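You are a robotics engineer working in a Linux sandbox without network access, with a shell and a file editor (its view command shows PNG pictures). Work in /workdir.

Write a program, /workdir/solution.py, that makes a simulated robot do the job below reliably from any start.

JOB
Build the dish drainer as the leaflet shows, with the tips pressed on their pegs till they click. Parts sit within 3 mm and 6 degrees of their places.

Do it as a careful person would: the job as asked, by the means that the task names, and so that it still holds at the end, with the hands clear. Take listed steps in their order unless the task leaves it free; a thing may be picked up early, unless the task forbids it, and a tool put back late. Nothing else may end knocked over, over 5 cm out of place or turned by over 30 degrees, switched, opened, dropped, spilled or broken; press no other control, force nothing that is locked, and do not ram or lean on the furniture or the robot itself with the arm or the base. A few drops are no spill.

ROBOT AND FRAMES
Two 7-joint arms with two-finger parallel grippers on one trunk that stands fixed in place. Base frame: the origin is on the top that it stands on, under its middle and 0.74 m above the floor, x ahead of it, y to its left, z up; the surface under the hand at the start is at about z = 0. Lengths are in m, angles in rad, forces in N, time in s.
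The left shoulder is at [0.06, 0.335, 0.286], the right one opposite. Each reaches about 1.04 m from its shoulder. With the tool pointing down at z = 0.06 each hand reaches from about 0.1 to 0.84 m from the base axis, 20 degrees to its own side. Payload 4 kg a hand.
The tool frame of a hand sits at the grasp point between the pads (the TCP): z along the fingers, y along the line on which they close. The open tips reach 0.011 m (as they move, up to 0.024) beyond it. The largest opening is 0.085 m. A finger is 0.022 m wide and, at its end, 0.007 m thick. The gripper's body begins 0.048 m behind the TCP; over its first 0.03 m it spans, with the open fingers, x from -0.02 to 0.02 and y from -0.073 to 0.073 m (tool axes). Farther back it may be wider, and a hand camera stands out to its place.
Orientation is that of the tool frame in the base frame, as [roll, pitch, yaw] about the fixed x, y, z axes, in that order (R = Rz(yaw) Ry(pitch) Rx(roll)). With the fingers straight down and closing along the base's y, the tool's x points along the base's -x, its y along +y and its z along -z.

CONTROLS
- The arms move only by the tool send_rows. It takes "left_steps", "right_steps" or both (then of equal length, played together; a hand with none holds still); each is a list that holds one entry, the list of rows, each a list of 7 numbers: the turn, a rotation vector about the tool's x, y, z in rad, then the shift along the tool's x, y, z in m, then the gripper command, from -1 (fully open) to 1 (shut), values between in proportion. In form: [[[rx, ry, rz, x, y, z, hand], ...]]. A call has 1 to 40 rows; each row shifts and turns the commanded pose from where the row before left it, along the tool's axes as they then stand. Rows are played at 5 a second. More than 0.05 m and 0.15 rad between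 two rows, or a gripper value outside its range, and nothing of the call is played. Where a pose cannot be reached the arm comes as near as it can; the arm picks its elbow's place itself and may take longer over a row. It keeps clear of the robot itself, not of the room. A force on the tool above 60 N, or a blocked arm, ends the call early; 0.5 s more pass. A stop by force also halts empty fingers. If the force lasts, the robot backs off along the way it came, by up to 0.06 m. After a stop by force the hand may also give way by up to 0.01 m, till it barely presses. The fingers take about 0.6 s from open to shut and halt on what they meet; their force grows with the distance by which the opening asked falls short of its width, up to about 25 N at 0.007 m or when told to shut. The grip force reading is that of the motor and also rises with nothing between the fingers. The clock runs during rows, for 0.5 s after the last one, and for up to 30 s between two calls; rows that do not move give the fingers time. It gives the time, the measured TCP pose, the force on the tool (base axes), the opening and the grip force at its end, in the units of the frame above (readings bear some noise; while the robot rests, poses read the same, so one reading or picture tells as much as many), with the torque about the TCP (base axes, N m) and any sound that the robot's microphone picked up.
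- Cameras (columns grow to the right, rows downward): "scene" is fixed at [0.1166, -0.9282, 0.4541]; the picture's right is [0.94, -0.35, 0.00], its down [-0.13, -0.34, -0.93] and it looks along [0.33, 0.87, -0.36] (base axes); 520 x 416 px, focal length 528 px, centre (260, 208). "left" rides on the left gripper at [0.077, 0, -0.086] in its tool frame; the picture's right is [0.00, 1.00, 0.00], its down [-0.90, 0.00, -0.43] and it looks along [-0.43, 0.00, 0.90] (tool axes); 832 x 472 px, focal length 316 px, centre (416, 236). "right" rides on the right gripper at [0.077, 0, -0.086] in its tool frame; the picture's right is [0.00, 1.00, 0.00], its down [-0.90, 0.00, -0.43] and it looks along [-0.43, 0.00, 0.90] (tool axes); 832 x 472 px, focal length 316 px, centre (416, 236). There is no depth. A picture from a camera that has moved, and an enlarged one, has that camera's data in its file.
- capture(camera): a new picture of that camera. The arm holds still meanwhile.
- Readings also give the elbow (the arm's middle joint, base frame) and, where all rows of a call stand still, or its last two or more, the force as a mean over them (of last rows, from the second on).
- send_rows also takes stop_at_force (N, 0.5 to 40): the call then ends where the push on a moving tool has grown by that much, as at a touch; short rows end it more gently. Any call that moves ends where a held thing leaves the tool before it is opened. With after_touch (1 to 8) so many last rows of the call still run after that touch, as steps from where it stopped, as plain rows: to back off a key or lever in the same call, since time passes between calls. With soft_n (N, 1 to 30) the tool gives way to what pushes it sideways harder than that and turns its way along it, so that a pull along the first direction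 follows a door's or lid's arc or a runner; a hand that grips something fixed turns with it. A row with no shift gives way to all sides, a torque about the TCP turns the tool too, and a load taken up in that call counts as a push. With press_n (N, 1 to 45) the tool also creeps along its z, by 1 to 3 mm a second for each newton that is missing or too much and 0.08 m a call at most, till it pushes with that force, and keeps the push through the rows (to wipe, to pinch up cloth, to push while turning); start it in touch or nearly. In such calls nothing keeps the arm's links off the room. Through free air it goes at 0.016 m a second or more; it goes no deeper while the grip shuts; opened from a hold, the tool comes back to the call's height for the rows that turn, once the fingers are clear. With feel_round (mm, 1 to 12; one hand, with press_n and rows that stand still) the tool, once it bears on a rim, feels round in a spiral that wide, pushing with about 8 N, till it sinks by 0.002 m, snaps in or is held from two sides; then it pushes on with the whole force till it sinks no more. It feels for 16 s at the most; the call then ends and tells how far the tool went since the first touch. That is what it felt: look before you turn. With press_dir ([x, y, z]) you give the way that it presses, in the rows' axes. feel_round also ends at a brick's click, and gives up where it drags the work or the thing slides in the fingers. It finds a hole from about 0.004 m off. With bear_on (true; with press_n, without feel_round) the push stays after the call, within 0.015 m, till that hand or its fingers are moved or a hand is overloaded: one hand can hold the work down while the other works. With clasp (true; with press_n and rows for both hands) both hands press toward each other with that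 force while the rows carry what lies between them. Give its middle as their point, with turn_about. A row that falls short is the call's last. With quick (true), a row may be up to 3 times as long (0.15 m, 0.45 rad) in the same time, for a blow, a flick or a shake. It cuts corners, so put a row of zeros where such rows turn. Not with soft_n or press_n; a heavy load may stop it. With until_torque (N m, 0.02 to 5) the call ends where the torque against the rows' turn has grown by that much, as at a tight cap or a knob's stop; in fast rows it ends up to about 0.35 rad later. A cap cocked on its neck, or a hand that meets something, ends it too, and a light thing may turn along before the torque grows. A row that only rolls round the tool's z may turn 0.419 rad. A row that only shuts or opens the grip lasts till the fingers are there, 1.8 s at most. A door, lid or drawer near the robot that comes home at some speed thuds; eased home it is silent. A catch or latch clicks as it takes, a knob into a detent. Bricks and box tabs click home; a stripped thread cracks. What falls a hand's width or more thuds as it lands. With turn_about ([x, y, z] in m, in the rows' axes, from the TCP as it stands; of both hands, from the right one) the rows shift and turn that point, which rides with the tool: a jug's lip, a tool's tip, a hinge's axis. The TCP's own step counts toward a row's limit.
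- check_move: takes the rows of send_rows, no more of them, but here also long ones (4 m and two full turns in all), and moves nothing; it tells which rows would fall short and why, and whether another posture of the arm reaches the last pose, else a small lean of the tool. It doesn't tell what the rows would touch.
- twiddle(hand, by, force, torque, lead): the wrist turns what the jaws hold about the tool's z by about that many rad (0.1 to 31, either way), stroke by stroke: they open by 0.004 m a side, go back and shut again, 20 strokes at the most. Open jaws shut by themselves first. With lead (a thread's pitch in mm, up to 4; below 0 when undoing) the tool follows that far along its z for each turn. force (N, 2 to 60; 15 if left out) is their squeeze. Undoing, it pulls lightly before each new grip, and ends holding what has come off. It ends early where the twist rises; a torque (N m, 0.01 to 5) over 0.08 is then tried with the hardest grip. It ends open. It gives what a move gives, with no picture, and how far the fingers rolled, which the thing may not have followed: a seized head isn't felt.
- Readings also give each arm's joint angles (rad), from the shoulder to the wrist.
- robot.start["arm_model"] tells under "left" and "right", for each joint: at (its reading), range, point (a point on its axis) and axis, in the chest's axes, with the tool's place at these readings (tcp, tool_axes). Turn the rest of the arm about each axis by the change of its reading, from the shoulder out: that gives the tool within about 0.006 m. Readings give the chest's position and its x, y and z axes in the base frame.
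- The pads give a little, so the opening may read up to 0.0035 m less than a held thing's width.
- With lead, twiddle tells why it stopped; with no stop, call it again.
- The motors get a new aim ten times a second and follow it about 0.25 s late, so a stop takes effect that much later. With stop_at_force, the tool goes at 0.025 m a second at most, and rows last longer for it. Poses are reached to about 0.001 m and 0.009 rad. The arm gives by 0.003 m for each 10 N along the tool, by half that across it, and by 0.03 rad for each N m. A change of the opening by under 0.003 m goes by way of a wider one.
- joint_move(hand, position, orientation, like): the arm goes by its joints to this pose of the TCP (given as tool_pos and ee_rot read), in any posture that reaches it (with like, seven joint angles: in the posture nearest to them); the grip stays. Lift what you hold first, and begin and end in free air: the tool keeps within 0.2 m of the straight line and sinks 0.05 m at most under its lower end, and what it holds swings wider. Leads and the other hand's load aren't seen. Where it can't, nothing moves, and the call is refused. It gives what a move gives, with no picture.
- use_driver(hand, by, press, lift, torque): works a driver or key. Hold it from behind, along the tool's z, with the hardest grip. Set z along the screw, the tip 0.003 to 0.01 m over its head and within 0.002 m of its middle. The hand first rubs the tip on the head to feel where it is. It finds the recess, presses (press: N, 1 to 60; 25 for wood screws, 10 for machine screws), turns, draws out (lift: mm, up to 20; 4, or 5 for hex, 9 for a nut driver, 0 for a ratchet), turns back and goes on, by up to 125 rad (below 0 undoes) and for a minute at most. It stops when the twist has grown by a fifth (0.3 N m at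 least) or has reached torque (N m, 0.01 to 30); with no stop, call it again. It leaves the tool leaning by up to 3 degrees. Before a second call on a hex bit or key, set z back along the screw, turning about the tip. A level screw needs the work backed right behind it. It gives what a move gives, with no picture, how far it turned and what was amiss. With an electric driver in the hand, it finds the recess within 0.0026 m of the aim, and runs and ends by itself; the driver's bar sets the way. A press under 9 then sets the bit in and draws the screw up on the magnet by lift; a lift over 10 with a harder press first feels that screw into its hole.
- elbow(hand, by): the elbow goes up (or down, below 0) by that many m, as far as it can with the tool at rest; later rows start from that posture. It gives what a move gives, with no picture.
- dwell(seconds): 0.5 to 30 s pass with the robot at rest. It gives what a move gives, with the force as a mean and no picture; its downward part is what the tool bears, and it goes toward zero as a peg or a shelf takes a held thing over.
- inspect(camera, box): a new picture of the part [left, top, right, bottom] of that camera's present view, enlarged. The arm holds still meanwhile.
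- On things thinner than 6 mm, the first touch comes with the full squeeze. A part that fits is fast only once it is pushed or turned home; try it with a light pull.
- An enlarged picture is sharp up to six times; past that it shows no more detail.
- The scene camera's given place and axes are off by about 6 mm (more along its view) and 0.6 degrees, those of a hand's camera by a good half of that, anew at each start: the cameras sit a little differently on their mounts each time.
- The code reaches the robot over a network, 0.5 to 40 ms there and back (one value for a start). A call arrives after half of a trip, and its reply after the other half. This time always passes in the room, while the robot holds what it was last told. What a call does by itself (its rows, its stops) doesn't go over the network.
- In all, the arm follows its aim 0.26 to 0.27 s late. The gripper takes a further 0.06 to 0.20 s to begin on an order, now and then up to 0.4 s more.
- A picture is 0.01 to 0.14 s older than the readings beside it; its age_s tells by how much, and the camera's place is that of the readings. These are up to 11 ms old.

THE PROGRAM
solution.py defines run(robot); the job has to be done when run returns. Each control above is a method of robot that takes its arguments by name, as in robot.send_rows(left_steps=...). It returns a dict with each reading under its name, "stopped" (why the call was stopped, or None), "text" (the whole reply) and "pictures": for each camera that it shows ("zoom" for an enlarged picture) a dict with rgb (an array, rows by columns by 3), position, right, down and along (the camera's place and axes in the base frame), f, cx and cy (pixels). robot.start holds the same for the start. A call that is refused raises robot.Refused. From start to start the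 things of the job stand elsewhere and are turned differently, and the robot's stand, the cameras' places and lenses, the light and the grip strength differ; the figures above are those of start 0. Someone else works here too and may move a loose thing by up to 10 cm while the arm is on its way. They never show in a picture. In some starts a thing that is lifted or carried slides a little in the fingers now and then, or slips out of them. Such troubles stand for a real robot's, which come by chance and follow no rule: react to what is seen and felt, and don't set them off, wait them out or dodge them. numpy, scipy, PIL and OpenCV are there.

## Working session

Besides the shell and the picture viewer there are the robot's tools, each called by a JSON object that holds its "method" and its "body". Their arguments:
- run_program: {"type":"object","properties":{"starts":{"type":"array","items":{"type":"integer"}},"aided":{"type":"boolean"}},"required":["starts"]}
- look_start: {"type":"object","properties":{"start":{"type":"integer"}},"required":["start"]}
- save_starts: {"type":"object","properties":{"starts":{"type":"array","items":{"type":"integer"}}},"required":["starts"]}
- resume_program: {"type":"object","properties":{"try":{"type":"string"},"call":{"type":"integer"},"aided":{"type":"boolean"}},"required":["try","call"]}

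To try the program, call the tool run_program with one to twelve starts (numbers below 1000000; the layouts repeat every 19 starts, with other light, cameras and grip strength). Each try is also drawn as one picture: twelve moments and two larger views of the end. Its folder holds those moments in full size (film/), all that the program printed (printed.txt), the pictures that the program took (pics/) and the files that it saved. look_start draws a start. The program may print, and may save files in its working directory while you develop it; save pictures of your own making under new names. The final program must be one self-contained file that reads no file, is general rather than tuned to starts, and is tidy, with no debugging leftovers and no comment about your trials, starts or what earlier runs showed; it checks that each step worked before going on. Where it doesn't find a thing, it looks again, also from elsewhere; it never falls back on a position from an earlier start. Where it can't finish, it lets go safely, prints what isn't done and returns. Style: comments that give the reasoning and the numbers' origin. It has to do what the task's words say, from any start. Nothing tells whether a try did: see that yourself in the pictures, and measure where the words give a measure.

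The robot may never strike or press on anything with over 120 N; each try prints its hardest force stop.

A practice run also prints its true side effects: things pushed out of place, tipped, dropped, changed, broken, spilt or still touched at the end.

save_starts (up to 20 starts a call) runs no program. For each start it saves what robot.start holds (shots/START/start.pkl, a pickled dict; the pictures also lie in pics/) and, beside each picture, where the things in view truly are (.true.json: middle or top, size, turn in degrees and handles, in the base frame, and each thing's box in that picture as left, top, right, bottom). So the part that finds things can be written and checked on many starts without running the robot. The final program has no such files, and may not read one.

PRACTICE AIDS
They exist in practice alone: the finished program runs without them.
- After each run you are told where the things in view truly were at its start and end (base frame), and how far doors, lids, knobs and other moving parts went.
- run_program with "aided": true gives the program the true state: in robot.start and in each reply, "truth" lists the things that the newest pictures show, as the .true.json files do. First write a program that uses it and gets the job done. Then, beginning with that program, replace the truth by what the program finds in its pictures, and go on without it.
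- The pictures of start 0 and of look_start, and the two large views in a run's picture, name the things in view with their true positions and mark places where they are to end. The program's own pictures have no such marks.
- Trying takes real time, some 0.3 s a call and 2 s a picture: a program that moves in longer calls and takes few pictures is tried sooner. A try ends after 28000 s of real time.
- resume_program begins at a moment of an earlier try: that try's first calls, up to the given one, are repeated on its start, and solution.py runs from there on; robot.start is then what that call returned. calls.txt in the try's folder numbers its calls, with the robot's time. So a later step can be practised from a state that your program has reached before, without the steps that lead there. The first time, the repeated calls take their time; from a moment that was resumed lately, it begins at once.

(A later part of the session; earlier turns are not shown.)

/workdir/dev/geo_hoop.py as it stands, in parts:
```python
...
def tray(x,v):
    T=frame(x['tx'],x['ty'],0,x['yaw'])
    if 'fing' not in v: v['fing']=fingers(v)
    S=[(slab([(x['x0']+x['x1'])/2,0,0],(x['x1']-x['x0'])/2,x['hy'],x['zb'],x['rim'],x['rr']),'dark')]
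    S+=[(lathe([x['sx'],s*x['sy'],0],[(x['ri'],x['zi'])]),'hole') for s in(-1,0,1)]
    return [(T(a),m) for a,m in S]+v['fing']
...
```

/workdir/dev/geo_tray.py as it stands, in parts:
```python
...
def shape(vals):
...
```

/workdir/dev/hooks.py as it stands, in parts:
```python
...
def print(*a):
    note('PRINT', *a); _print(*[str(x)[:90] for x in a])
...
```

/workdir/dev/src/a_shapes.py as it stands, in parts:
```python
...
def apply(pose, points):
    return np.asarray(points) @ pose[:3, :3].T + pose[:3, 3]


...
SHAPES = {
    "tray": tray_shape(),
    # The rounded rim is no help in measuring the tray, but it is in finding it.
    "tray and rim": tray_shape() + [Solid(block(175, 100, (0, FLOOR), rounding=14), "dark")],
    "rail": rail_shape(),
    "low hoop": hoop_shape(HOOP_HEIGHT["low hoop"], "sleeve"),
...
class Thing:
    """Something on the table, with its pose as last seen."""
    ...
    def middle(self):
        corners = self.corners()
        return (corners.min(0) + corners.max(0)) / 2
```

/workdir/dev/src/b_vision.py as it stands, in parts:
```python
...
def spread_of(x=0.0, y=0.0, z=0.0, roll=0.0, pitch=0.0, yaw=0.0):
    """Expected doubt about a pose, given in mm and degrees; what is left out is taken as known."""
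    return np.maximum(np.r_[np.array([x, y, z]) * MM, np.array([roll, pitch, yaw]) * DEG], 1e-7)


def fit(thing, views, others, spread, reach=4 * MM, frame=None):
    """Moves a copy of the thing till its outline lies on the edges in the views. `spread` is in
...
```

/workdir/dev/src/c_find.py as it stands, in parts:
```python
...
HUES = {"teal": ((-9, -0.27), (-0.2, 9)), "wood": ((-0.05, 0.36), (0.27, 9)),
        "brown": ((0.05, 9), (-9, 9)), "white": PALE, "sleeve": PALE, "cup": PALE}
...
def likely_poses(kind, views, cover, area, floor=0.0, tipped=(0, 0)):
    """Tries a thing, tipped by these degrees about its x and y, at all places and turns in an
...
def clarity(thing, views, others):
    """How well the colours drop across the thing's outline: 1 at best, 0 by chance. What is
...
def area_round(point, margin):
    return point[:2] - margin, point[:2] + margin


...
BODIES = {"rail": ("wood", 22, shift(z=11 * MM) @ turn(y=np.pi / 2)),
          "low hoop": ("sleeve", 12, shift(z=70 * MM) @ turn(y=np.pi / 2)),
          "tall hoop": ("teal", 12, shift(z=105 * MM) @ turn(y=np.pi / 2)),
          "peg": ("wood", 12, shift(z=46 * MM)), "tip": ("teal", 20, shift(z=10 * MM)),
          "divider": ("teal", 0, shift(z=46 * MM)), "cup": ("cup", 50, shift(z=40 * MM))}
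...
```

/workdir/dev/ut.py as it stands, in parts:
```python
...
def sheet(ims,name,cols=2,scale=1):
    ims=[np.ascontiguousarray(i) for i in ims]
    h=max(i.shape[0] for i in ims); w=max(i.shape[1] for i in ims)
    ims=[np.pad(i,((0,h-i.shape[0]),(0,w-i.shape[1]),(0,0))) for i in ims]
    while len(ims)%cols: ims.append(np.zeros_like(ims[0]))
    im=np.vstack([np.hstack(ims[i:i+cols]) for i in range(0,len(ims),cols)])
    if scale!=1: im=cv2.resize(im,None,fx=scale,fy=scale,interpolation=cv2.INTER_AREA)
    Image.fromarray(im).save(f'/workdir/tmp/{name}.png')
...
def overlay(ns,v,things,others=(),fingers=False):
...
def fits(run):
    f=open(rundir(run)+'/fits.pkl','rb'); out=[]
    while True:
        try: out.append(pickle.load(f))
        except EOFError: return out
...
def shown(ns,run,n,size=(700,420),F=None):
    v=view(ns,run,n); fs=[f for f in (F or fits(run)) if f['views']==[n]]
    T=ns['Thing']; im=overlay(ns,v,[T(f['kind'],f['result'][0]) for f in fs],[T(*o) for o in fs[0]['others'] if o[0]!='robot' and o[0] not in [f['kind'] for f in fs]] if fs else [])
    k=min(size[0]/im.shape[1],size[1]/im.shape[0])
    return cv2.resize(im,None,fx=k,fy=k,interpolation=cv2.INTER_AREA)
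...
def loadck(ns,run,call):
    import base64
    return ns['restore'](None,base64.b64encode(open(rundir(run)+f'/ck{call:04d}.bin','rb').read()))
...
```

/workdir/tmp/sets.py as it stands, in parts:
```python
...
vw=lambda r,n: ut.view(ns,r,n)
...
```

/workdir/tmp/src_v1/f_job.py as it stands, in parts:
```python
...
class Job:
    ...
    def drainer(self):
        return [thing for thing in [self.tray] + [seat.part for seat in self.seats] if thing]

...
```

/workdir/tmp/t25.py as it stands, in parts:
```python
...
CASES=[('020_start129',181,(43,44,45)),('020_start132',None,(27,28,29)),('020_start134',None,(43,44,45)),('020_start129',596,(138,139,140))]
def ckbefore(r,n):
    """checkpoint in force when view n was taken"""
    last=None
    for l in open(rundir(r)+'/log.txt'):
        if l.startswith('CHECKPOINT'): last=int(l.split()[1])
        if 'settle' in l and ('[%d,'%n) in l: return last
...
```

```bash
cd /workdir; sed -n 245,296p dev/src/c_find.py; cat tmp/t25.py; cat tmp/sets.py; cat dev/ut.py; cp -r dev/src tmp/src_v5
```

```text
    return cv2.getStructuringElement(cv2.MORPH_ELLIPSE, (int(width) | 1,) * 2)


def colour_votes(view, kind, known, pixel):
    """For each pixel: whether it shows the part's colour where no known thing does, and the
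    height over which the part can't be on that ray."""
    look, thickness, _ = BODIES[kind]
    logarithms = logarithms_of(view)
    coloured = has_hue(look, logarithms)
    if look == "sleeve":  # the table is pale too, but a sleeve stands out as lighter and warmer
        level = logarithms @ np.float32([3, 0, -2])
        coloured &= cv2.morphologyEx(level, cv2.MORPH_TOPHAT, disc(0.03 / pixel)) > 0.17
    patches = [s for s in shadows(view, known + [view.fingers]) if s.solid.look != "hole"]
    alike = [s for s in patches if HUES.get(s.solid.look) == HUES[look]]
    alike += shadows(view, [thing for thing in known if thing.kind in ("leaflet", "robot")])
    explained = painted(view, alike, itertools.repeat(1), round(2.5 * MM / pixel)) > 0
    fresh = cv2.morphologyEx(np.uint8(coloured & ~explained), cv2.MORPH_OPEN,
                             disc(0.4 * thickness * MM / pixel))
    tops = painted(view, patches, [apply(s.pose, s.solid.points)[:, 2].max() for s in patches], 1)
    tops[(cv2.dilate(np.uint8(coloured), disc(3 * MM / pixel + 1)) > 0) | explained] = 1
    return fresh, tops


def blobs(kind, views, known, area):
    """Clouds of the places that two views show in the part's colour and that no view sees
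    through, the best supported first: (points, weights)."""
    xs, ys = [np.arange(low, high, VOXEL) for low, high in zip(*area)]
    heights = np.arange(VOXEL / 2, 0.15, VOXEL)
    votes, vetoes = np.zeros((2, len(heights), len(ys), len(xs)), np.uint8)
    for view in views:
        pixel = (view.camera[2, 3] - 0.03) / view.focal
        fresh, tops = colour_votes(view, kind, known, pixel)
        optics = np.c_[view.focal * np.eye(3, 2), np.r_[view.centre, 1]]
        for k, height in enumerate(heights):
            plane = [[VOXEL, 0, xs[0]], [0, VOXEL, ys[0]], [0, 0, height], [0, 0, 1]]
            warp = functools.partial(
                cv2.warpPerspective, M=optics @ inverse(view.camera)[:3] @ plane,
                dsize=(len(xs), len(ys)), flags=cv2.INTER_NEAREST | cv2.WARP_INVERSE_MAP)
            votes[k] += warp(fresh)
            vetoes[k] += warp(tops, borderValue=1) < height
    labels, _ = label(votes >= 2 + 2 * vetoes, np.ones((3, 3, 3)))
    z, y, x = np.nonzero(labels)
    points, weights = np.c_[xs[x], ys[y], heights[z]], votes[z, y, x] ** 2.0
    labels = labels[z, y, x]
    support = np.bincount(labels, weights)
    return [(points[labels == k], weights[labels == k]) for k in np.argsort(-support)[:4]
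            if support[k] > 60]


def poses_in_blob(kind, points, weights):
    """The poses of a part that put its body along a blob."""
    middle = np.average(points, 0, weights)
from sets import *
CASES=[('020_start129',181,(43,44,45)),('020_start132',None,(27,28,29)),('020_start134',None,(43,44,45)),('020_start129',596,(138,139,140))]
def ckbefore(r,n):
    """checkpoint in force when view n was taken"""
    last=None
    for l in open(rundir(r)+'/log.txt'):
        if l.startswith('CHECKPOINT'): last=int(l.split()[1])
        if 'settle' in l and ('[%d,'%n) in l: return last
if __name__=='__main__':
  ims=[]
  for r,c,ns_ in CASES:
    j=loadck(ns,r,ckbefore(r,ns_[0])); kind=j.astray.kind; known=j.drainer()+j.loose+j.fixtures
    vs=[vw(r,n) for n in ns_]
    for v in vs:
        pixel=(v.camera[2,3]-.03)/v.focal
        fresh,tops=colour_votes(v,kind,known,pixel); im=v.rgb.astype(np.uint8).copy()
        im[tops>=1]=im[tops>=1]//2+np.uint8([0,0,120]); im[fresh>0]=(255,0,0); ims.append(im)
    area=np.clip(area_round(j.astray.middle(),.25),*j.area)
    print(r,[(np.average(p,0,w).round(3).tolist(),int(w.sum())) for p,w in blobs(kind,vs,known,area)])
  sheet(ims,'a',3,0.72)
import sys,time,json,itertools; sys.path.insert(0,'/workdir/dev')
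from ut import *
import ut
ns=full(); globals().update({k:v for k,v in ns.items() if k not in ('view','print')})
vw=lambda r,n: ut.view(ns,r,n)
def truth(s):
    T={}
    for f in glob.glob(f'/workdir/shots/{s%19}/pics/*.true.json'):
        for t in json.load(open(f))['things']: T[(t['name'],tuple(t['centre']))]=t
    return list(T.values())
def survey(run):
    d=rundir(run); vs=[vw(run,k) for k in range(1,7)]
    for f in sorted(glob.glob(d+'/v*.pkl'))[::-1]:
        p=pickle.load(open(f,'rb'))
        for v in vs:
            if v.side==p['side'] and v.lens.scale==1: v.lens.offset=p['offset']; v.lens.scale=p['scale']
        if all(v.lens.scale!=1 for v in vs): break
    for k,v in enumerate(vs): v.number=k+1
    return vs
RUNS=['015_start%d'%s for s in (101,102,103)]+['017_start%d'%s for s in range(105,117) if s!=108]
import pickle,numpy as np,glob,cv2
from PIL import Image
def ld(run,n):
    return pickle.load(open(glob.glob(f'/workdir/runs/{run}*/{n}.pkl')[0],'rb'))
def sheet(ims,name,cols=2,scale=1):
    ims=[np.ascontiguousarray(i) for i in ims]
    h=max(i.shape[0] for i in ims); w=max(i.shape[1] for i in ims)
    ims=[np.pad(i,((0,h-i.shape[0]),(0,w-i.shape[1]),(0,0))) for i in ims]
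    while len(ims)%cols: ims.append(np.zeros_like(ims[0]))
    im=np.vstack([np.hstack(ims[i:i+cols]) for i in range(0,len(ims),cols)])
    if scale!=1: im=cv2.resize(im,None,fx=scale,fy=scale,interpolation=cv2.INTER_AREA)
    Image.fromarray(im).save(f'/workdir/tmp/{name}.png')
def back(p,uv,z):
    d=p['along']+p['right']*(uv[0]-p['cx'])/p['f']+p['down']*(uv[1]-p['cy'])/p['f']
    return p['position']+d*(z-p['position'][2])/d[2]
def lib(*parts):
    ns={}
    exec(''.join(open(f).read() for f in sorted(glob.glob('/workdir/dev/src/*.py')) if not parts or f.split('/')[-1][0] in parts),ns)
    return ns
def loadview(ns,path,cal=True):
    d=pickle.load(open(path,'rb')); v=ns['View'].__new__(ns['View'])
    v.rgb=cv2.imdecode(d['jpg'],1).astype(np.float32); v.size=np.array(v.rgb.shape[1::-1]); v.stated=d['stated']; v.stated_focal=d['f']; v.centre=d['centre']
    v.lens=ns['Lens']()
    if cal: v.lens.offset=d['offset']; v.lens.scale=d['scale']
    v.tool=d['tool']; v.fingers=ns['Thing']('fingers',v.tool,ns['finger_shape'](round(d['opening']*1000))); v.slopes={}; v.side=d['side']; v.tag=d['tag']; v.opening=d['opening']
    return v
def overlay(ns,v,things,others=(),fingers=False):
    im=v.rgb.astype(np.uint8).copy()
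    for t in things:
        cover=ns['shadows'](v,[o for o in list(things)+list(others) if o is not t]+[v.fingers])
        for look,(P,n) in ns['outline'](v,t,cover,3).items():
            for q in v.project(P): im[int(round(q[1])),int(round(q[0]))]=(255,0,0)
    if fingers:
        for s in ns['shadows'](v,[v.fingers]): cv2.polylines(im,[s.pixels.clip(-5000,5000).astype(np.int32)],True,(0,255,0))
    return im
def rundir(run): return glob.glob(f'/workdir/runs/{run}*')[0]
def fits(run):
    f=open(rundir(run)+'/fits.pkl','rb'); out=[]
    while True:
        try: out.append(pickle.load(f))
        except EOFError: return out
def view(ns,run,n): return loadview(ns,rundir(run)+f'/v{n:03d}.pkl')
def shown(ns,run,n,size=(700,420),F=None):
    v=view(ns,run,n); fs=[f for f in (F or fits(run)) if f['views']==[n]]
    T=ns['Thing']; im=overlay(ns,v,[T(f['kind'],f['result'][0]) for f in fs],[T(*o) for o in fs[0]['others'] if o[0]!='robot' and o[0] not in [f['kind'] for f in fs]] if fs else [])
    k=min(size[0]/im.shape[1],size[1]/im.shape[0])
    return cv2.resize(im,None,fx=k,fy=k,interpolation=cv2.INTER_AREA)
def full():
    ns={}; exec(''.join(open(f).read() for f in sorted(glob.glob('/workdir/dev/src/*.py')))+open('/workdir/dev/hooks.py').read(),ns); ns['fit']=ns['_fit']; ns['note']=lambda *a: print(*[np.round(x,2) if isinstance(x,(np.ndarray,float)) else x for x in a]); return ns
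def loadck(ns,run,call):
    import base64
    return ns['restore'](None,base64.b64encode(open(rundir(run)+f'/ck{call:04d}.bin','rb').read()))
def crop(ns,r,n,kind,half=0.04,size=(480,400),F=None,which=0,draw=False,gamma=1):
    v=view(ns,r,n); F=[f for f in (F or fits(r)) if f['views']==[n] and f['kind']==kind]
    T=ns['Thing']; t=T(kind,F[which]['start']); p=v.project(t.middle()); s=half/v.pixel_size(t.middle()); k=size[0]/2/s
    M=np.float32([[k,0,size[0]/2-p[0]*k],[0,k,size[1]/2-p[1]*k]])
    im=cv2.warpAffine((255*(v.rgb/255)**gamma).astype(np.uint8),M,size,flags=cv2.INTER_CUBIC)
    if draw:
        t=T(kind,F[which]['result'][0]) if draw==2 else t
        for look,(P,nn) in ns['outline'](v,t,ns['cover_of'](v,t,[T(*o) for o in F[which]['others'] if o[0]!='robot' and not (o[0]==kind and np.abs(o[1]-t.pose)[:3,3].max()<.015)]),1.5).items():
            for q in v.project(P)@M[:,:2].T+M[:,2]: cv2.circle(im,(int(q[0]),int(q[1])),1,(255,0,0),-1)
    return im
```

```bash
cd /workdir/tmp; python - <<'P'
from t25 import *
ims=[]
for r,c,ns_ in CASES:
    for n in ns_: ims.append(vw(r,n).rgb.astype(np.uint8))
sheet(ims,'a',3,0.8)
P
```

```text
(no output)
```

View /workdir/tmp/a.png

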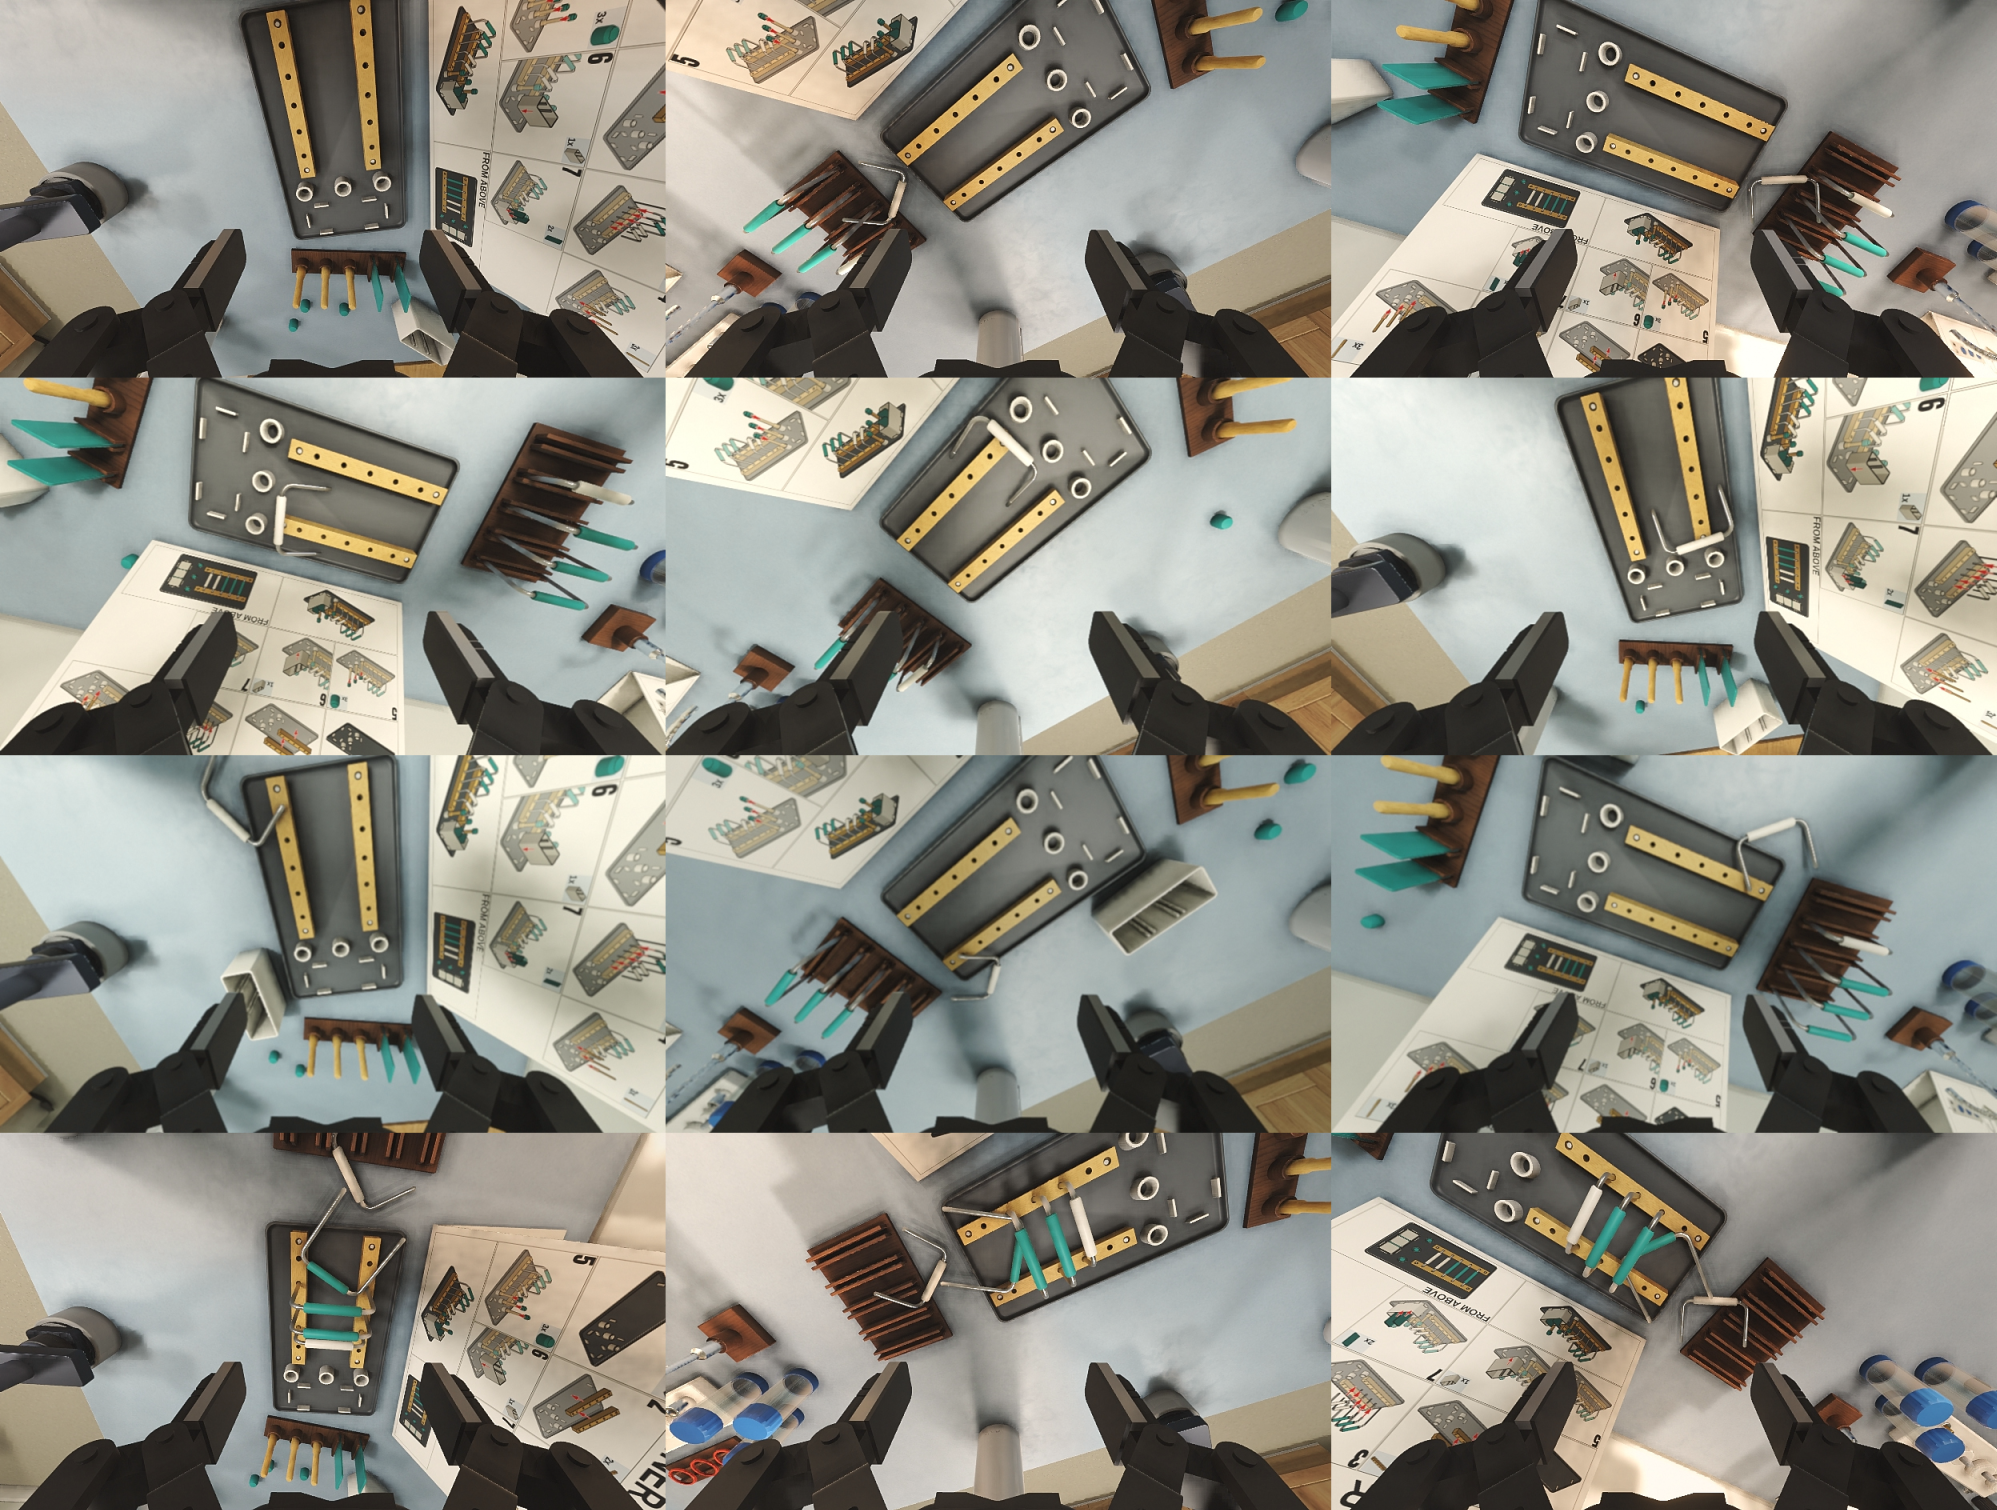

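```bash
cd /workdir/tmp; cat > t26.py <<'P'
from t25 import *
def alike_cover(kind, known, height):
    look=BODIES[kind][0]
    return [Thing(t.kind,t.pose,sh) for t in known for sh in [[s for s in t.shape if s.look!='hole' and (HUES.get(s.look)==HUES[look] or apply(t.pose,s.points)[:,2].max()>height or t.kind in('leaflet','robot'))]] if sh]
for kind in ('low hoop','tall hoop'):
    SHAPES['sleeve of '+kind]=SHAPES[kind][:1]
ims=[]
CASES=CASES+[('020_start132',None,(124,125,126)),('020_start132',None,(127,128,129))]
for r,c,ns_ in CASES:
    j=loadck(ns,r,ckbefore(r,ns_[0])); 
    kind=j.astray.kind if j.astray else 'tall hoop'; known=j.drainer()+j.loose+j.fixtures
    vs=[vw(r,n) for n in ns_]
    area=np.clip(area_round(j.astray.middle() if j.astray else j.tray.middle(),.25),*j.area)
    t0=time.time(); out=[]; k='sleeve of '+kind
    for pitch in (0,18,40):
        for floor in (0,.012,.024,.036):
            cover=alike_cover(kind,known,floor+.03)
            for pose in itertools.islice(likely_poses(k,vs,cover,area,floor,(0,pitch)),2):
                th=Thing(k,pose); body=BODIES[kind][2]
                th.pose,share,L=fit(th,vs,known,spread_of(4,4,6,12,12,0),frame=pose@body)
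                out.append((clarity(th,vs,known),share,th,pitch,floor))
    out.sort(key=lambda o:-o[0]-o[1])
    print(r,ns_,kind,round(time.time()-t0,1))
    shown_=[]
    for c,s,th,p,f in out:
        if all(np.linalg.norm(th.middle()-o.middle())>.015 for o in shown_) and len(shown_)<4:
            shown_.append(th); print('   ',round(c,2),round(s,2),(th.middle()*1000).round(),th.pose[:3,0].round(2),p,f)
    for v in vs: ims.append(overlay(ns,v,shown_[:1],known))
sheet(ims,'a',3,0.7)
P
python t26.py
```

```text
020_start129 (43, 44, 45) low hoop 5.0
    0.93 0.97 [421. 266.   9.] [ 0.47 -0.87 -0.12] 0 0
    0.7 0.7 [417. 255.  27.] [ 0.4  -0.91  0.05] 0 0.024
    0.46 0.5 [418. 240.  38.] [-0.34  0.92 -0.19] 18 0.024
    0.45 0.42 [401. 262.  61.] [ 0.08  0.77 -0.63] 40 0.036
020_start132 (27, 28, 29) low hoop 5.4
    0.94 0.95 [459. -62.  36.] [-0.99 -0.13 -0.02] 18 0.024
    0.65 0.51 [449. -59.  58.] [-0.66 -0.21 -0.73] 40 0.036
    0.52 0.6 [461. -64.  17.] [-0.89 -0.15 -0.43] 18 0
    0.6 0.4 [508. -25.  16.] [-0.04  0.98 -0.22] 18 0
020_start134 (43, 44, 45) low hoop 5.1
    0.93 0.9 [287. 158.  13.] [-0.63  0.74 -0.26] 18 0
    0.56 0.37 [328. 283.  18.] [0.06 1.   0.03] 0 0.012
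    0.38 0.43 [345. 148.  37.] [-0.71 -0.62 -0.33] 18 0.024
    0.34 0.29 [329. 275.  30.] [0.03 1.   0.01] 0 0.024
020_start129 (138, 139, 140) tall hoop 4.8
    0.9 0.94 [406. 137.  32.] [ 0.84 -0.54 -0.03] 0 0.024
    0.75 0.54 [404. 138.  47.] [-0.76  0.44 -0.47] 18 0.036
    0.42 0.3 [412. 135.  60.] [ 0.56 -0.41 -0.72] 40 0.036
    0.03 0.0 [394. 141.   6.] [ 0.78 -0.62  0.  ] 0 0
020_start132 (124, 125, 126) tall hoop 3.8
    0.9 0.72 [223.  22.  11.] [ 0.87 -0.45 -0.21] 18 0
    0.64 0.51 [215.  21.  26.] [-0.56  0.51 -0.66] 40 0
    0.33 0.32 [218.  13.  48.] [-0.58  0.52 -0.63] 40 0.024
020_start132 (127, 128, 129) tall hoop 3.7
    0.97 0.68 [223.  22.   5.] [-0.87  0.49  0.02] 0 0
    0.61 0.43 [226.  19.  24.] [ 0.72 -0.34 -0.6 ] 40 0
    0.53 0.39 [215.  24.  34.] [-0.52  0.38 -0.76] 40 0.012
    0.36 0.43 [361. 219.  41.] [-0.    0.99 -0.11] 0 0.036
```

```bash
cd /workdir/tmp; grep -n "124, 125\|127, 128" ../runs/020_start132/log.txt; python - <<'P'
from t25 import *
ims=[vw('020_start132',n).rgb.astype(np.uint8) for n in range(124,130)]
print([i.shape for i in ims])
sheet([cv2.resize(i,(660,int(660*i.shape[0]/i.shape[1]))) for i in ims],'a',3,1)
P
```

```text
164:    settle tall hoop [173.28 -69.38  -2.18  86.66   4.53 150.7 ] 0.65 0.92 low -8.93 True [124, 125, 126]
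165:    settle tall hoop [173.39 -69.55  -0.34  86.25   4.35 150.75] 0.6 0.93 low -6.91 True [127, 128, 129]
[(472, 832, 3), (472, 832, 3), (472, 832, 3), (472, 832, 3), (472, 832, 3), (472, 832, 3)]
```

View /workdir/tmp/a.png

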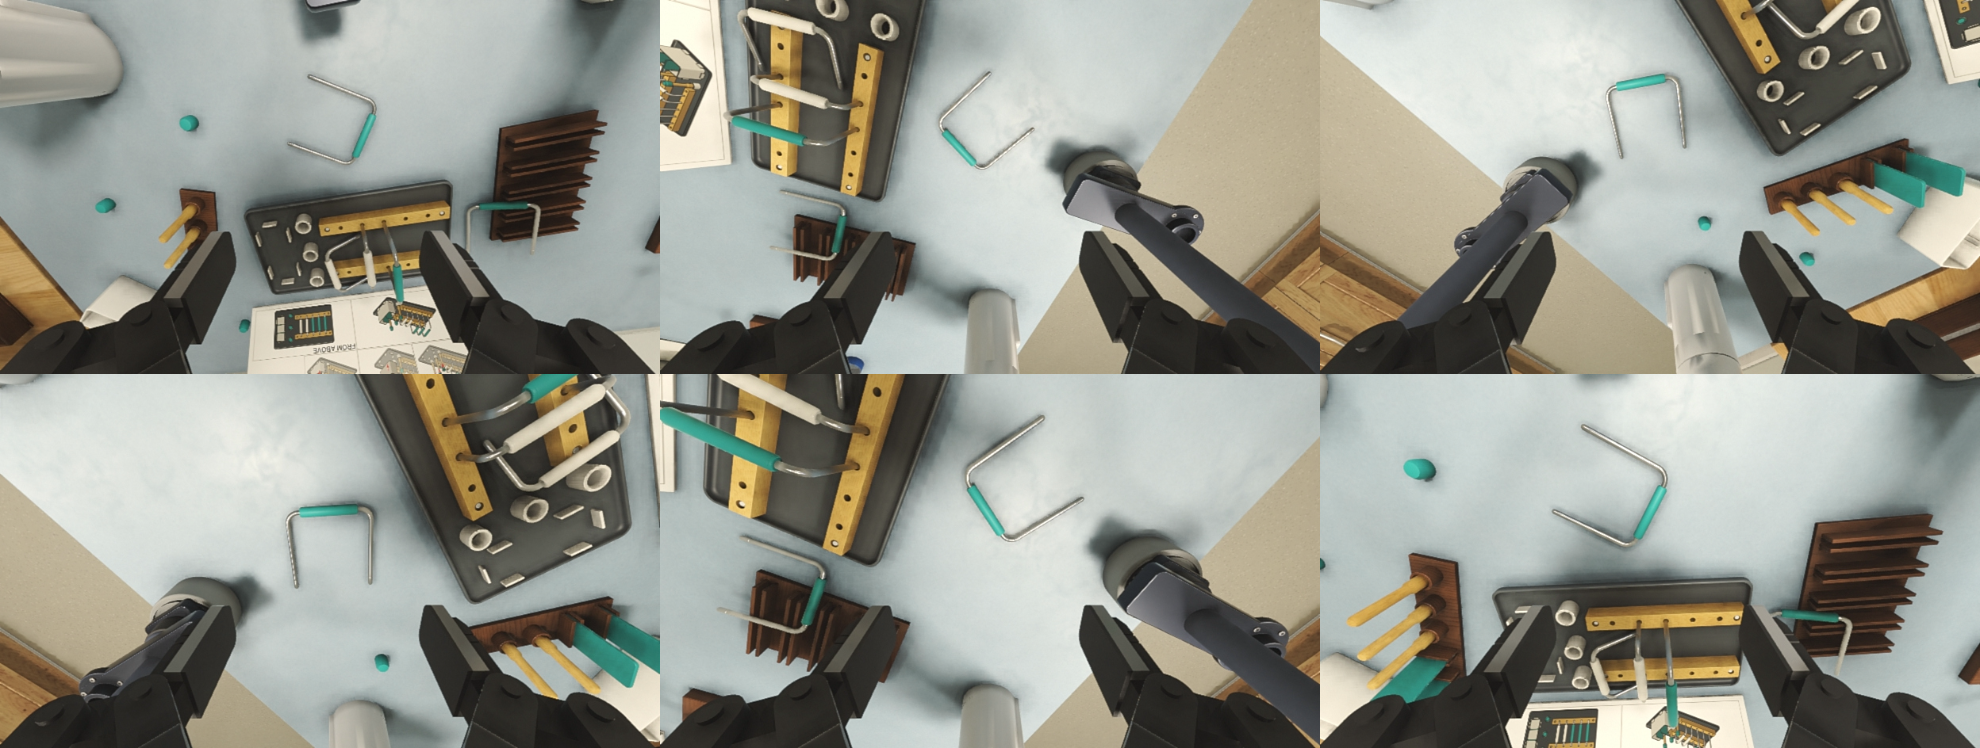

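```bash
cd /workdir; cat dev/pl.sh dev/pb.sh; awk '/^cup/,0' runs/020_start130/log.txt | cut -c1-170 | head -50
```

```text
#!/bin/bash
cat /workdir/runs/$1*/log.txt | tr -s ' ' | cut -c1-${2:-200}
#!/bin/bash
# brief log: only the lines about trouble and recovery
cat /workdir/runs/$1*/log.txt | tr -s ' ' | awk '/^ grip/{g=$0;next} /leads to/{l=1} l&&g{print g; l=0} {g=""} /^(rail|hoop|peg|tip|cup|divider)( [0-9])?$|PRINT|settle|taker|leads to|!!|STOPPED|found/' | grep -v 'DROPPED\|slipped out' | cut -c1-${2:-130}
cup
  grip right cost 0.25 site [ 0.  23.5 68. ] 15.0 0.0 [ 415.78 -267.52   77.8  -180.      0.     79.66] [415.34 -28.13  86.25 180.     0.     0.24] 582.8
  pre-pick [ 0.66  0.98  0.03 -0.   -0.    0.06]
    there? [ 0.05 -0.07  0.02 -0.07 -0.06  0.01] 0.79 0.84 0.75 72 
    there? [-0.03  0.27 -0.1   0.21 -0.13  0.04] 0.76 0.82 0.75 73 
  closed 2.7 20.5 [ 0.3 -0.1  0.4] [ 2.07 -1.38 -0.73]
  LET FALL at row 14 of 24
    heard thud
  DROPPED !! [ 413.99   -6.72   60.49    0.09   -0.17 -179.6 ] 0.0 602.9
PRINT cup: it slipped out of the fingers
CHECKPOINT 337 trouble real 864
    settle cup [410.32  -7.04  21.57   3.77  -3.8  179.72] 0.22 0.3 low 15.86 False [74, 75, 76]
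    settle cup [ 428.64 -115.02   37.1    77.4    -0.19  179.98] 0.49 0.47 low 12.51 False [77, 78, 79]
    settle cup [ 428.32  -60.01   91.65 -177.89    0.01    0.13] 0.51 0.51 low 11.27 False [80, 81, 82]
    settle cup [ 428.56  -60.03   91.16 -177.83   -0.03    0.12] 0.51 0.51 low 10.74 False [83, 84, 85]
    settle cup [ 428.34  -60.37   89.96 -177.54   -0.13    0.14] 0.51 0.52 low 9.32 False [86, 87, 88]
    settle cup [427.78 -37.21  53.41 100.91   0.28  -0.06] 0.49 0.57 low 13.53 False [95, 96, 97]
    settle cup [427.79 -37.19  54.77 101.49   0.58  -0.04] 0.46 0.58 low 13.84 False [98, 99, 100]
    settle cup [427.86 -37.47  53.67 101.66   0.35  -0.06] 0.5 0.56 low 12.76 False [101, 102, 103]
    settle cup [427.71 -37.2   53.73 101.1    0.22  -0.06] 0.49 0.57 low 13.67 False [104, 105, 106]
    settle cup [ 428.69  -59.89   92.01 -178.      0.33    0.08] 0.51 0.5 low 11.35 False [114, 115, 116]
    settle cup [ 428.75  -60.08   90.94  177.85   -0.13 -179.9 ] 0.49 0.51 low 10.42 False [117, 118, 119]
    settle cup [ 428.26  -60.08   91.01 -177.85   -0.3     0.17] 0.53 0.53 low 10.33 False [120, 121, 122]
    settle cup [547.6  228.45  17.46  82.21  11.08  96.74] 0.61 0.4 low -18.19 True [123, 124, 125]
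PRINT cup: the cup that is missing was not found
CHECKPOINT 518 trouble real 1832
    settle cup [417.35 130.21  -0.48   6.97  -1.58 -91.66] 0.04 0.09 low -5.14 False [126, 127, 128]
    settle cup [427.92 -37.1   52.77 100.46   0.31  -0.05] 0.5 0.56 low 13.42 False [129, 130, 131]
    settle cup [428.13 -37.43  53.95 101.77   0.65  -0.01] 0.5 0.55 low 12.59 False [132, 133, 134]
    settle cup [427.88 -37.32  53.5  101.21   0.34  -0.07] 0.49 0.54 low 13.16 False [135, 136, 137]
    settle cup [427.79 -37.42  53.57 101.46   0.34  -0.09] 0.5 0.55 low 12.91 False [138, 139, 140]
    by joints !! [ 1.58  0.41  1.5   1.64  0.03  1.51 -1.65]
    settle cup [ 428.4   -60.04   91.03 -177.68   -0.2     0.14] 0.51 0.51 low 10.38 False [147, 148, 149]
    settle cup [428.63 -37.39  54.22 102.97   0.37  -0.04] 0.5 0.61 low 11.64 False [150, 151, 152]
PRINT cup: there is none that a hand can get at
CHECKPOINT 613 trouble real 2450
CHECKPOINT 613 divider 1 real 2450
divider 1
CHECKPOINT 613 divider 2 real 2450
divider 2
PRINT done: peg 1 peg 2 peg 3 tip 1 tip 2 tip 3
```

```bash
cd /workdir; awk '/^cup/,0' runs/020_start133/log.txt | cut -c1-190 | head -60
```

```text
cup
  grip right cost 0.37 site [ 0.  23.5 68. ] 15.0 0.0 [ 500.3  -385.9    77.52 -180.     -0.    -19.33] [ 415.06 -127.77   86.17  180.      0.      0.02] 872.2
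  pre-pick [-0.12  0.29  0.12  0.   -0.   -0.04]
    there? [ 0.1   0.23 -0.01  0.18 -0.12  0.04] 0.96 0.84 0.76 102 
    there? [ 0.27  0.22  0.    0.29 -0.19  0.06] 0.88 0.85 0.66 103 
  closed 2.7 21.2 [-0.6  0.5  0.1] [ 0.7  -0.89  0.06]
  LET FALL at row 12 of 19
    heard thud
  DROPPED !! [ 413.89 -105.28   60.99   -0.09   -0.11 -179.77] 0.0 895.6
PRINT cup: it slipped out of the fingers
CHECKPOINT 480 trouble real 1279
    settle cup [ 410.75 -110.41   63.27    9.66   -5.09 -178.28] 0.13 0.23 low 53.74 False [104, 105, 106]
    settle cup [ 422.39 -207.82   34.23   81.71    1.61 -170.98] 0.89 0.82 low 7.85 False [107, 108, 109]
  leads to hand
  grip left cost 17.3 site [30. 10. 40.] 85.0 0.0 [ 387.43 -175.93   57.05  170.29   31.26 -175.82] [415.98  21.27 241.27 135.     0.     0.  ] 950.6
    by joints !! [-1.4   1.1  -2.11  1.53  0.62  1.85  1.  ]
  pre-pick [-0.67 -0.8  -0.59  0.   -0.04 -0.01]
    there? [ 0.01 -0.33 -0.04 -0.04 -0.03  0.47] 0.98 0.98 0.48 110 
    there? [ 0.38  0.44 -0.4   0.49 -0.53  0.59] 0.95 0.96 0.5 111 
  closed 80.4 26.0 [-0.2  0.1  0. ] [-0.42  0.66  0.31]
  held [-0.94 -0.36 -0.6  -1.12  3.03 -0.03] 0.86 0.65 112 !!
  taker right cost 7.22 site [ 0.  23.5 68. ] [ 419.72  -43.13  238.1  -142.74    0.43   44.02] [ 421.52 -127.76   91.78  180.     30.      0.02] 1016.4
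  held [-0.72  0.18  0.98  0.77  1.35 -0.59] 0.48 0.79 113 
  blocked !! [ 9.94 -9.88 18.9 ]
PRINT cup: the fingers met something on their way to it
CHECKPOINT 525 trouble real 1475
  held [ 1.17 -0.75 -0.57 -1.   -1.14  0.32] 0.97 0.49 114 
  sink -2 3 -> [-0.06  0.48  0.44] [-0.3  0.3  0.4]
    settle cup [ 422.12 -206.83   35.31   81.38    1.77 -170.65] 0.85 0.71 low 8.78 False [115, 116, 117]
    settle cup [ 422.17 -206.78   33.94   81.      1.68 -170.63] 0.88 0.82 low 7.53 False [118, 119, 120]
  leads to hand
  grip left cost 18.05 site [30. 10. 40.] 85.0 0.0 [ 387.02 -175.41   57.18  169.45   31.27 -175.88] [415.98  21.27 241.27 135.     0.     0.  ] 1110.9
  pre-pick [-0.68 -0.76 -0.52 -0.    0.16  0.03]
    there? [ 0.01 -0.11 -0.28  0.52 -0.27  0.39] 0.98 0.98 0.49 121 
    there? [-0.12  0.7  -0.28  0.71 -0.26 -0.22] 0.94 0.96 0.5 122 
  closed 79.4 25.4 [0.1 0.9 3.4] [0.32 0.68 0.33]
  held [ 0.38 -0.23 -0.25 -0.5  -0.25 -0.3 ] 0.87 0.64 123 
  taker right cost 7.48 site [ 0.  23.5 68. ] [ 411.08  -43.26  233.17 -138.26  -20.71   21.32] [ 415.06 -127.77   89.17  180.      0.      0.02] 1160.8
  held [-1.3  -1.34  0.95 -0.15  0.79  0.02] 0.45 0.69 124 
  blocked !! [  0.37 -14.52  14.81]
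PRINT cup: the fingers met something on their way to it
CHECKPOINT 584 trouble real 1681
  held [ 1.12  0.95 -0.86 -0.7   1.04 -0.11] 0.96 0.47 125 
  sink -2 3 -> [ 1.01 -0.03  0.53] [0.7 0.1 1.6]
    settle cup [ 422.28 -205.68   35.16   81.14    1.84 -170.43] 0.84 0.71 low 8.58 False [126, 127, 128]
    settle cup [ 422.28 -205.75   34.64   81.18    1.82 -170.42] 0.91 0.82 low 8.07 False [129, 130, 131]
  leads to hand
  grip left cost 17.75 site [30. 10. 40.] 85.0 0.0 [ 386.95 -174.43   57.69  169.65   31.42 -175.58] [415.98  21.27 241.27 135.     0.     0.  ] 1249.6
  pre-pick [ 0.53 -0.06  0.05 -0.    0.15  0.02]
    there? [-0.93 -1.44 -0.75  0.31 -0.24  0.42] 0.98 0.98 0.49 132 
    there? [-1.22 -0.61 -1.12  0.39 -0.29 -0.1 ] 0.95 0.97 0.51 133 
  closed 79.7 25.8 [ 0.2 -0.6  0.4] [-0.24 -0.05  0.78]
  held [ 1.45  0.06 -0.97 -0.23 -0.18 -0.17] 0.86 0.63 134 
  taker right cost 6.92 site [ 0.  23.5 68. ] [ 414.66  -45.12  235.2  -141.19   -9.43   31.86] [ 419.   -127.76   91.28  180.     15.      0.02] 1300.7
  held [-1.59  0.44  0.77 -0.08  0.49  0.51] 0.55 0.72 135 
  blocked !! [  5.22 -11.61  16.05]
PRINT cup: the fingers met something on their way to it
CHECKPOINT 642 trouble real 1865
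  held [ 1.71 -1.36 -0.4  -0.08 -0.46 -0.61] 0.98 0.47 136 
  sink -2 3 -> [-0.18 -0.09 -0.64] [-0.8 -0.2  0.1]
```

```bash
cd /workdir/tmp; python - <<'P'
from t25 import *
F=fits('020_start133')
ims=[shown(ns,'020_start133',n,(660,400),F) for n in (112,113,124)]+[cv2.resize(vw('020_start130',n).rgb.astype(np.uint8),(660,375)) for n in (77,78,79)]
sheet(ims,'a',3,1)
P
```

```text
Traceback (most recent call last):
  File "<stdin>", line 3, in <module>
  File "/workdir/dev/ut.py", line 45, in shown
    T=ns['Thing']; im=overlay(ns,v,[T(f['kind'],f['result'][0]) for f in fs],[T(*o) for o in fs[0]['others'] if o[0]!='robot' and o[0] not in [f['kind'] for f in fs]] if fs else [])
                                                                              ~^^^^
  File "<string>", line 287, in __init__
KeyError: 'hand'
```

View /workdir/tmp/a.png

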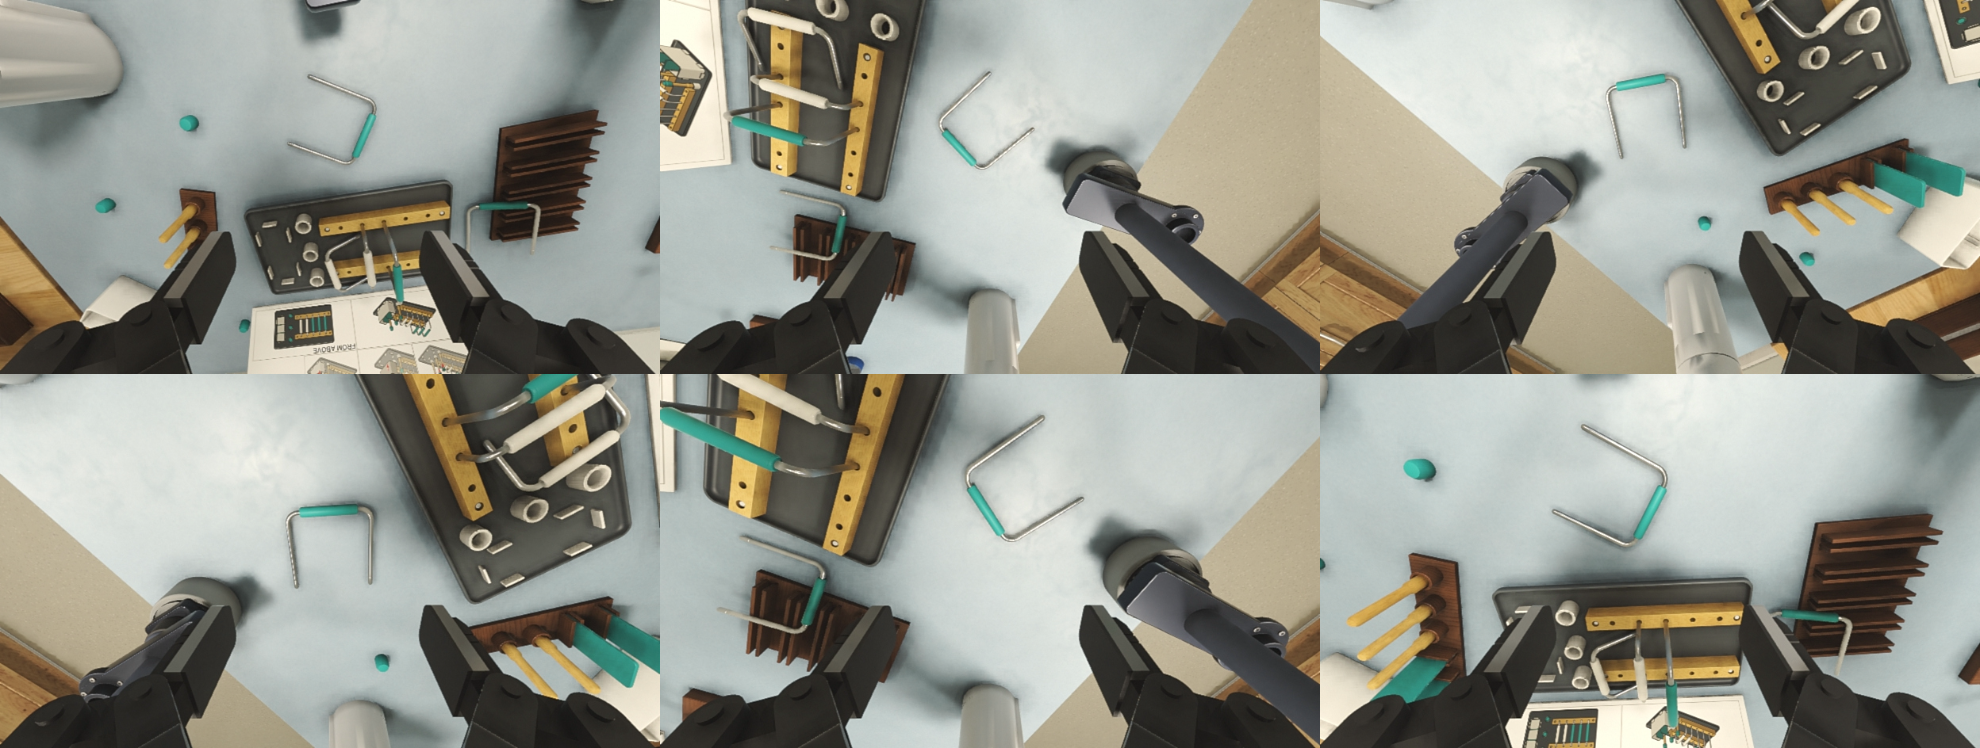

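```bash
cd /workdir/tmp; sed -i "s/if o\[0\]!='robot' and/if o[0] not in ('robot','hand') and/g" ../dev/ut.py; python - <<'P'
from t25 import *
F=fits('020_start133')
ims=[shown(ns,'020_start133',n,(660,400),F) for n in (112,113,124)]+[cv2.resize(vw('020_start130',n).rgb.astype(np.uint8),(660,375)) for n in (77,78,79)]
sheet(ims,'b',3,1)
P
```

```text
(no output)
```

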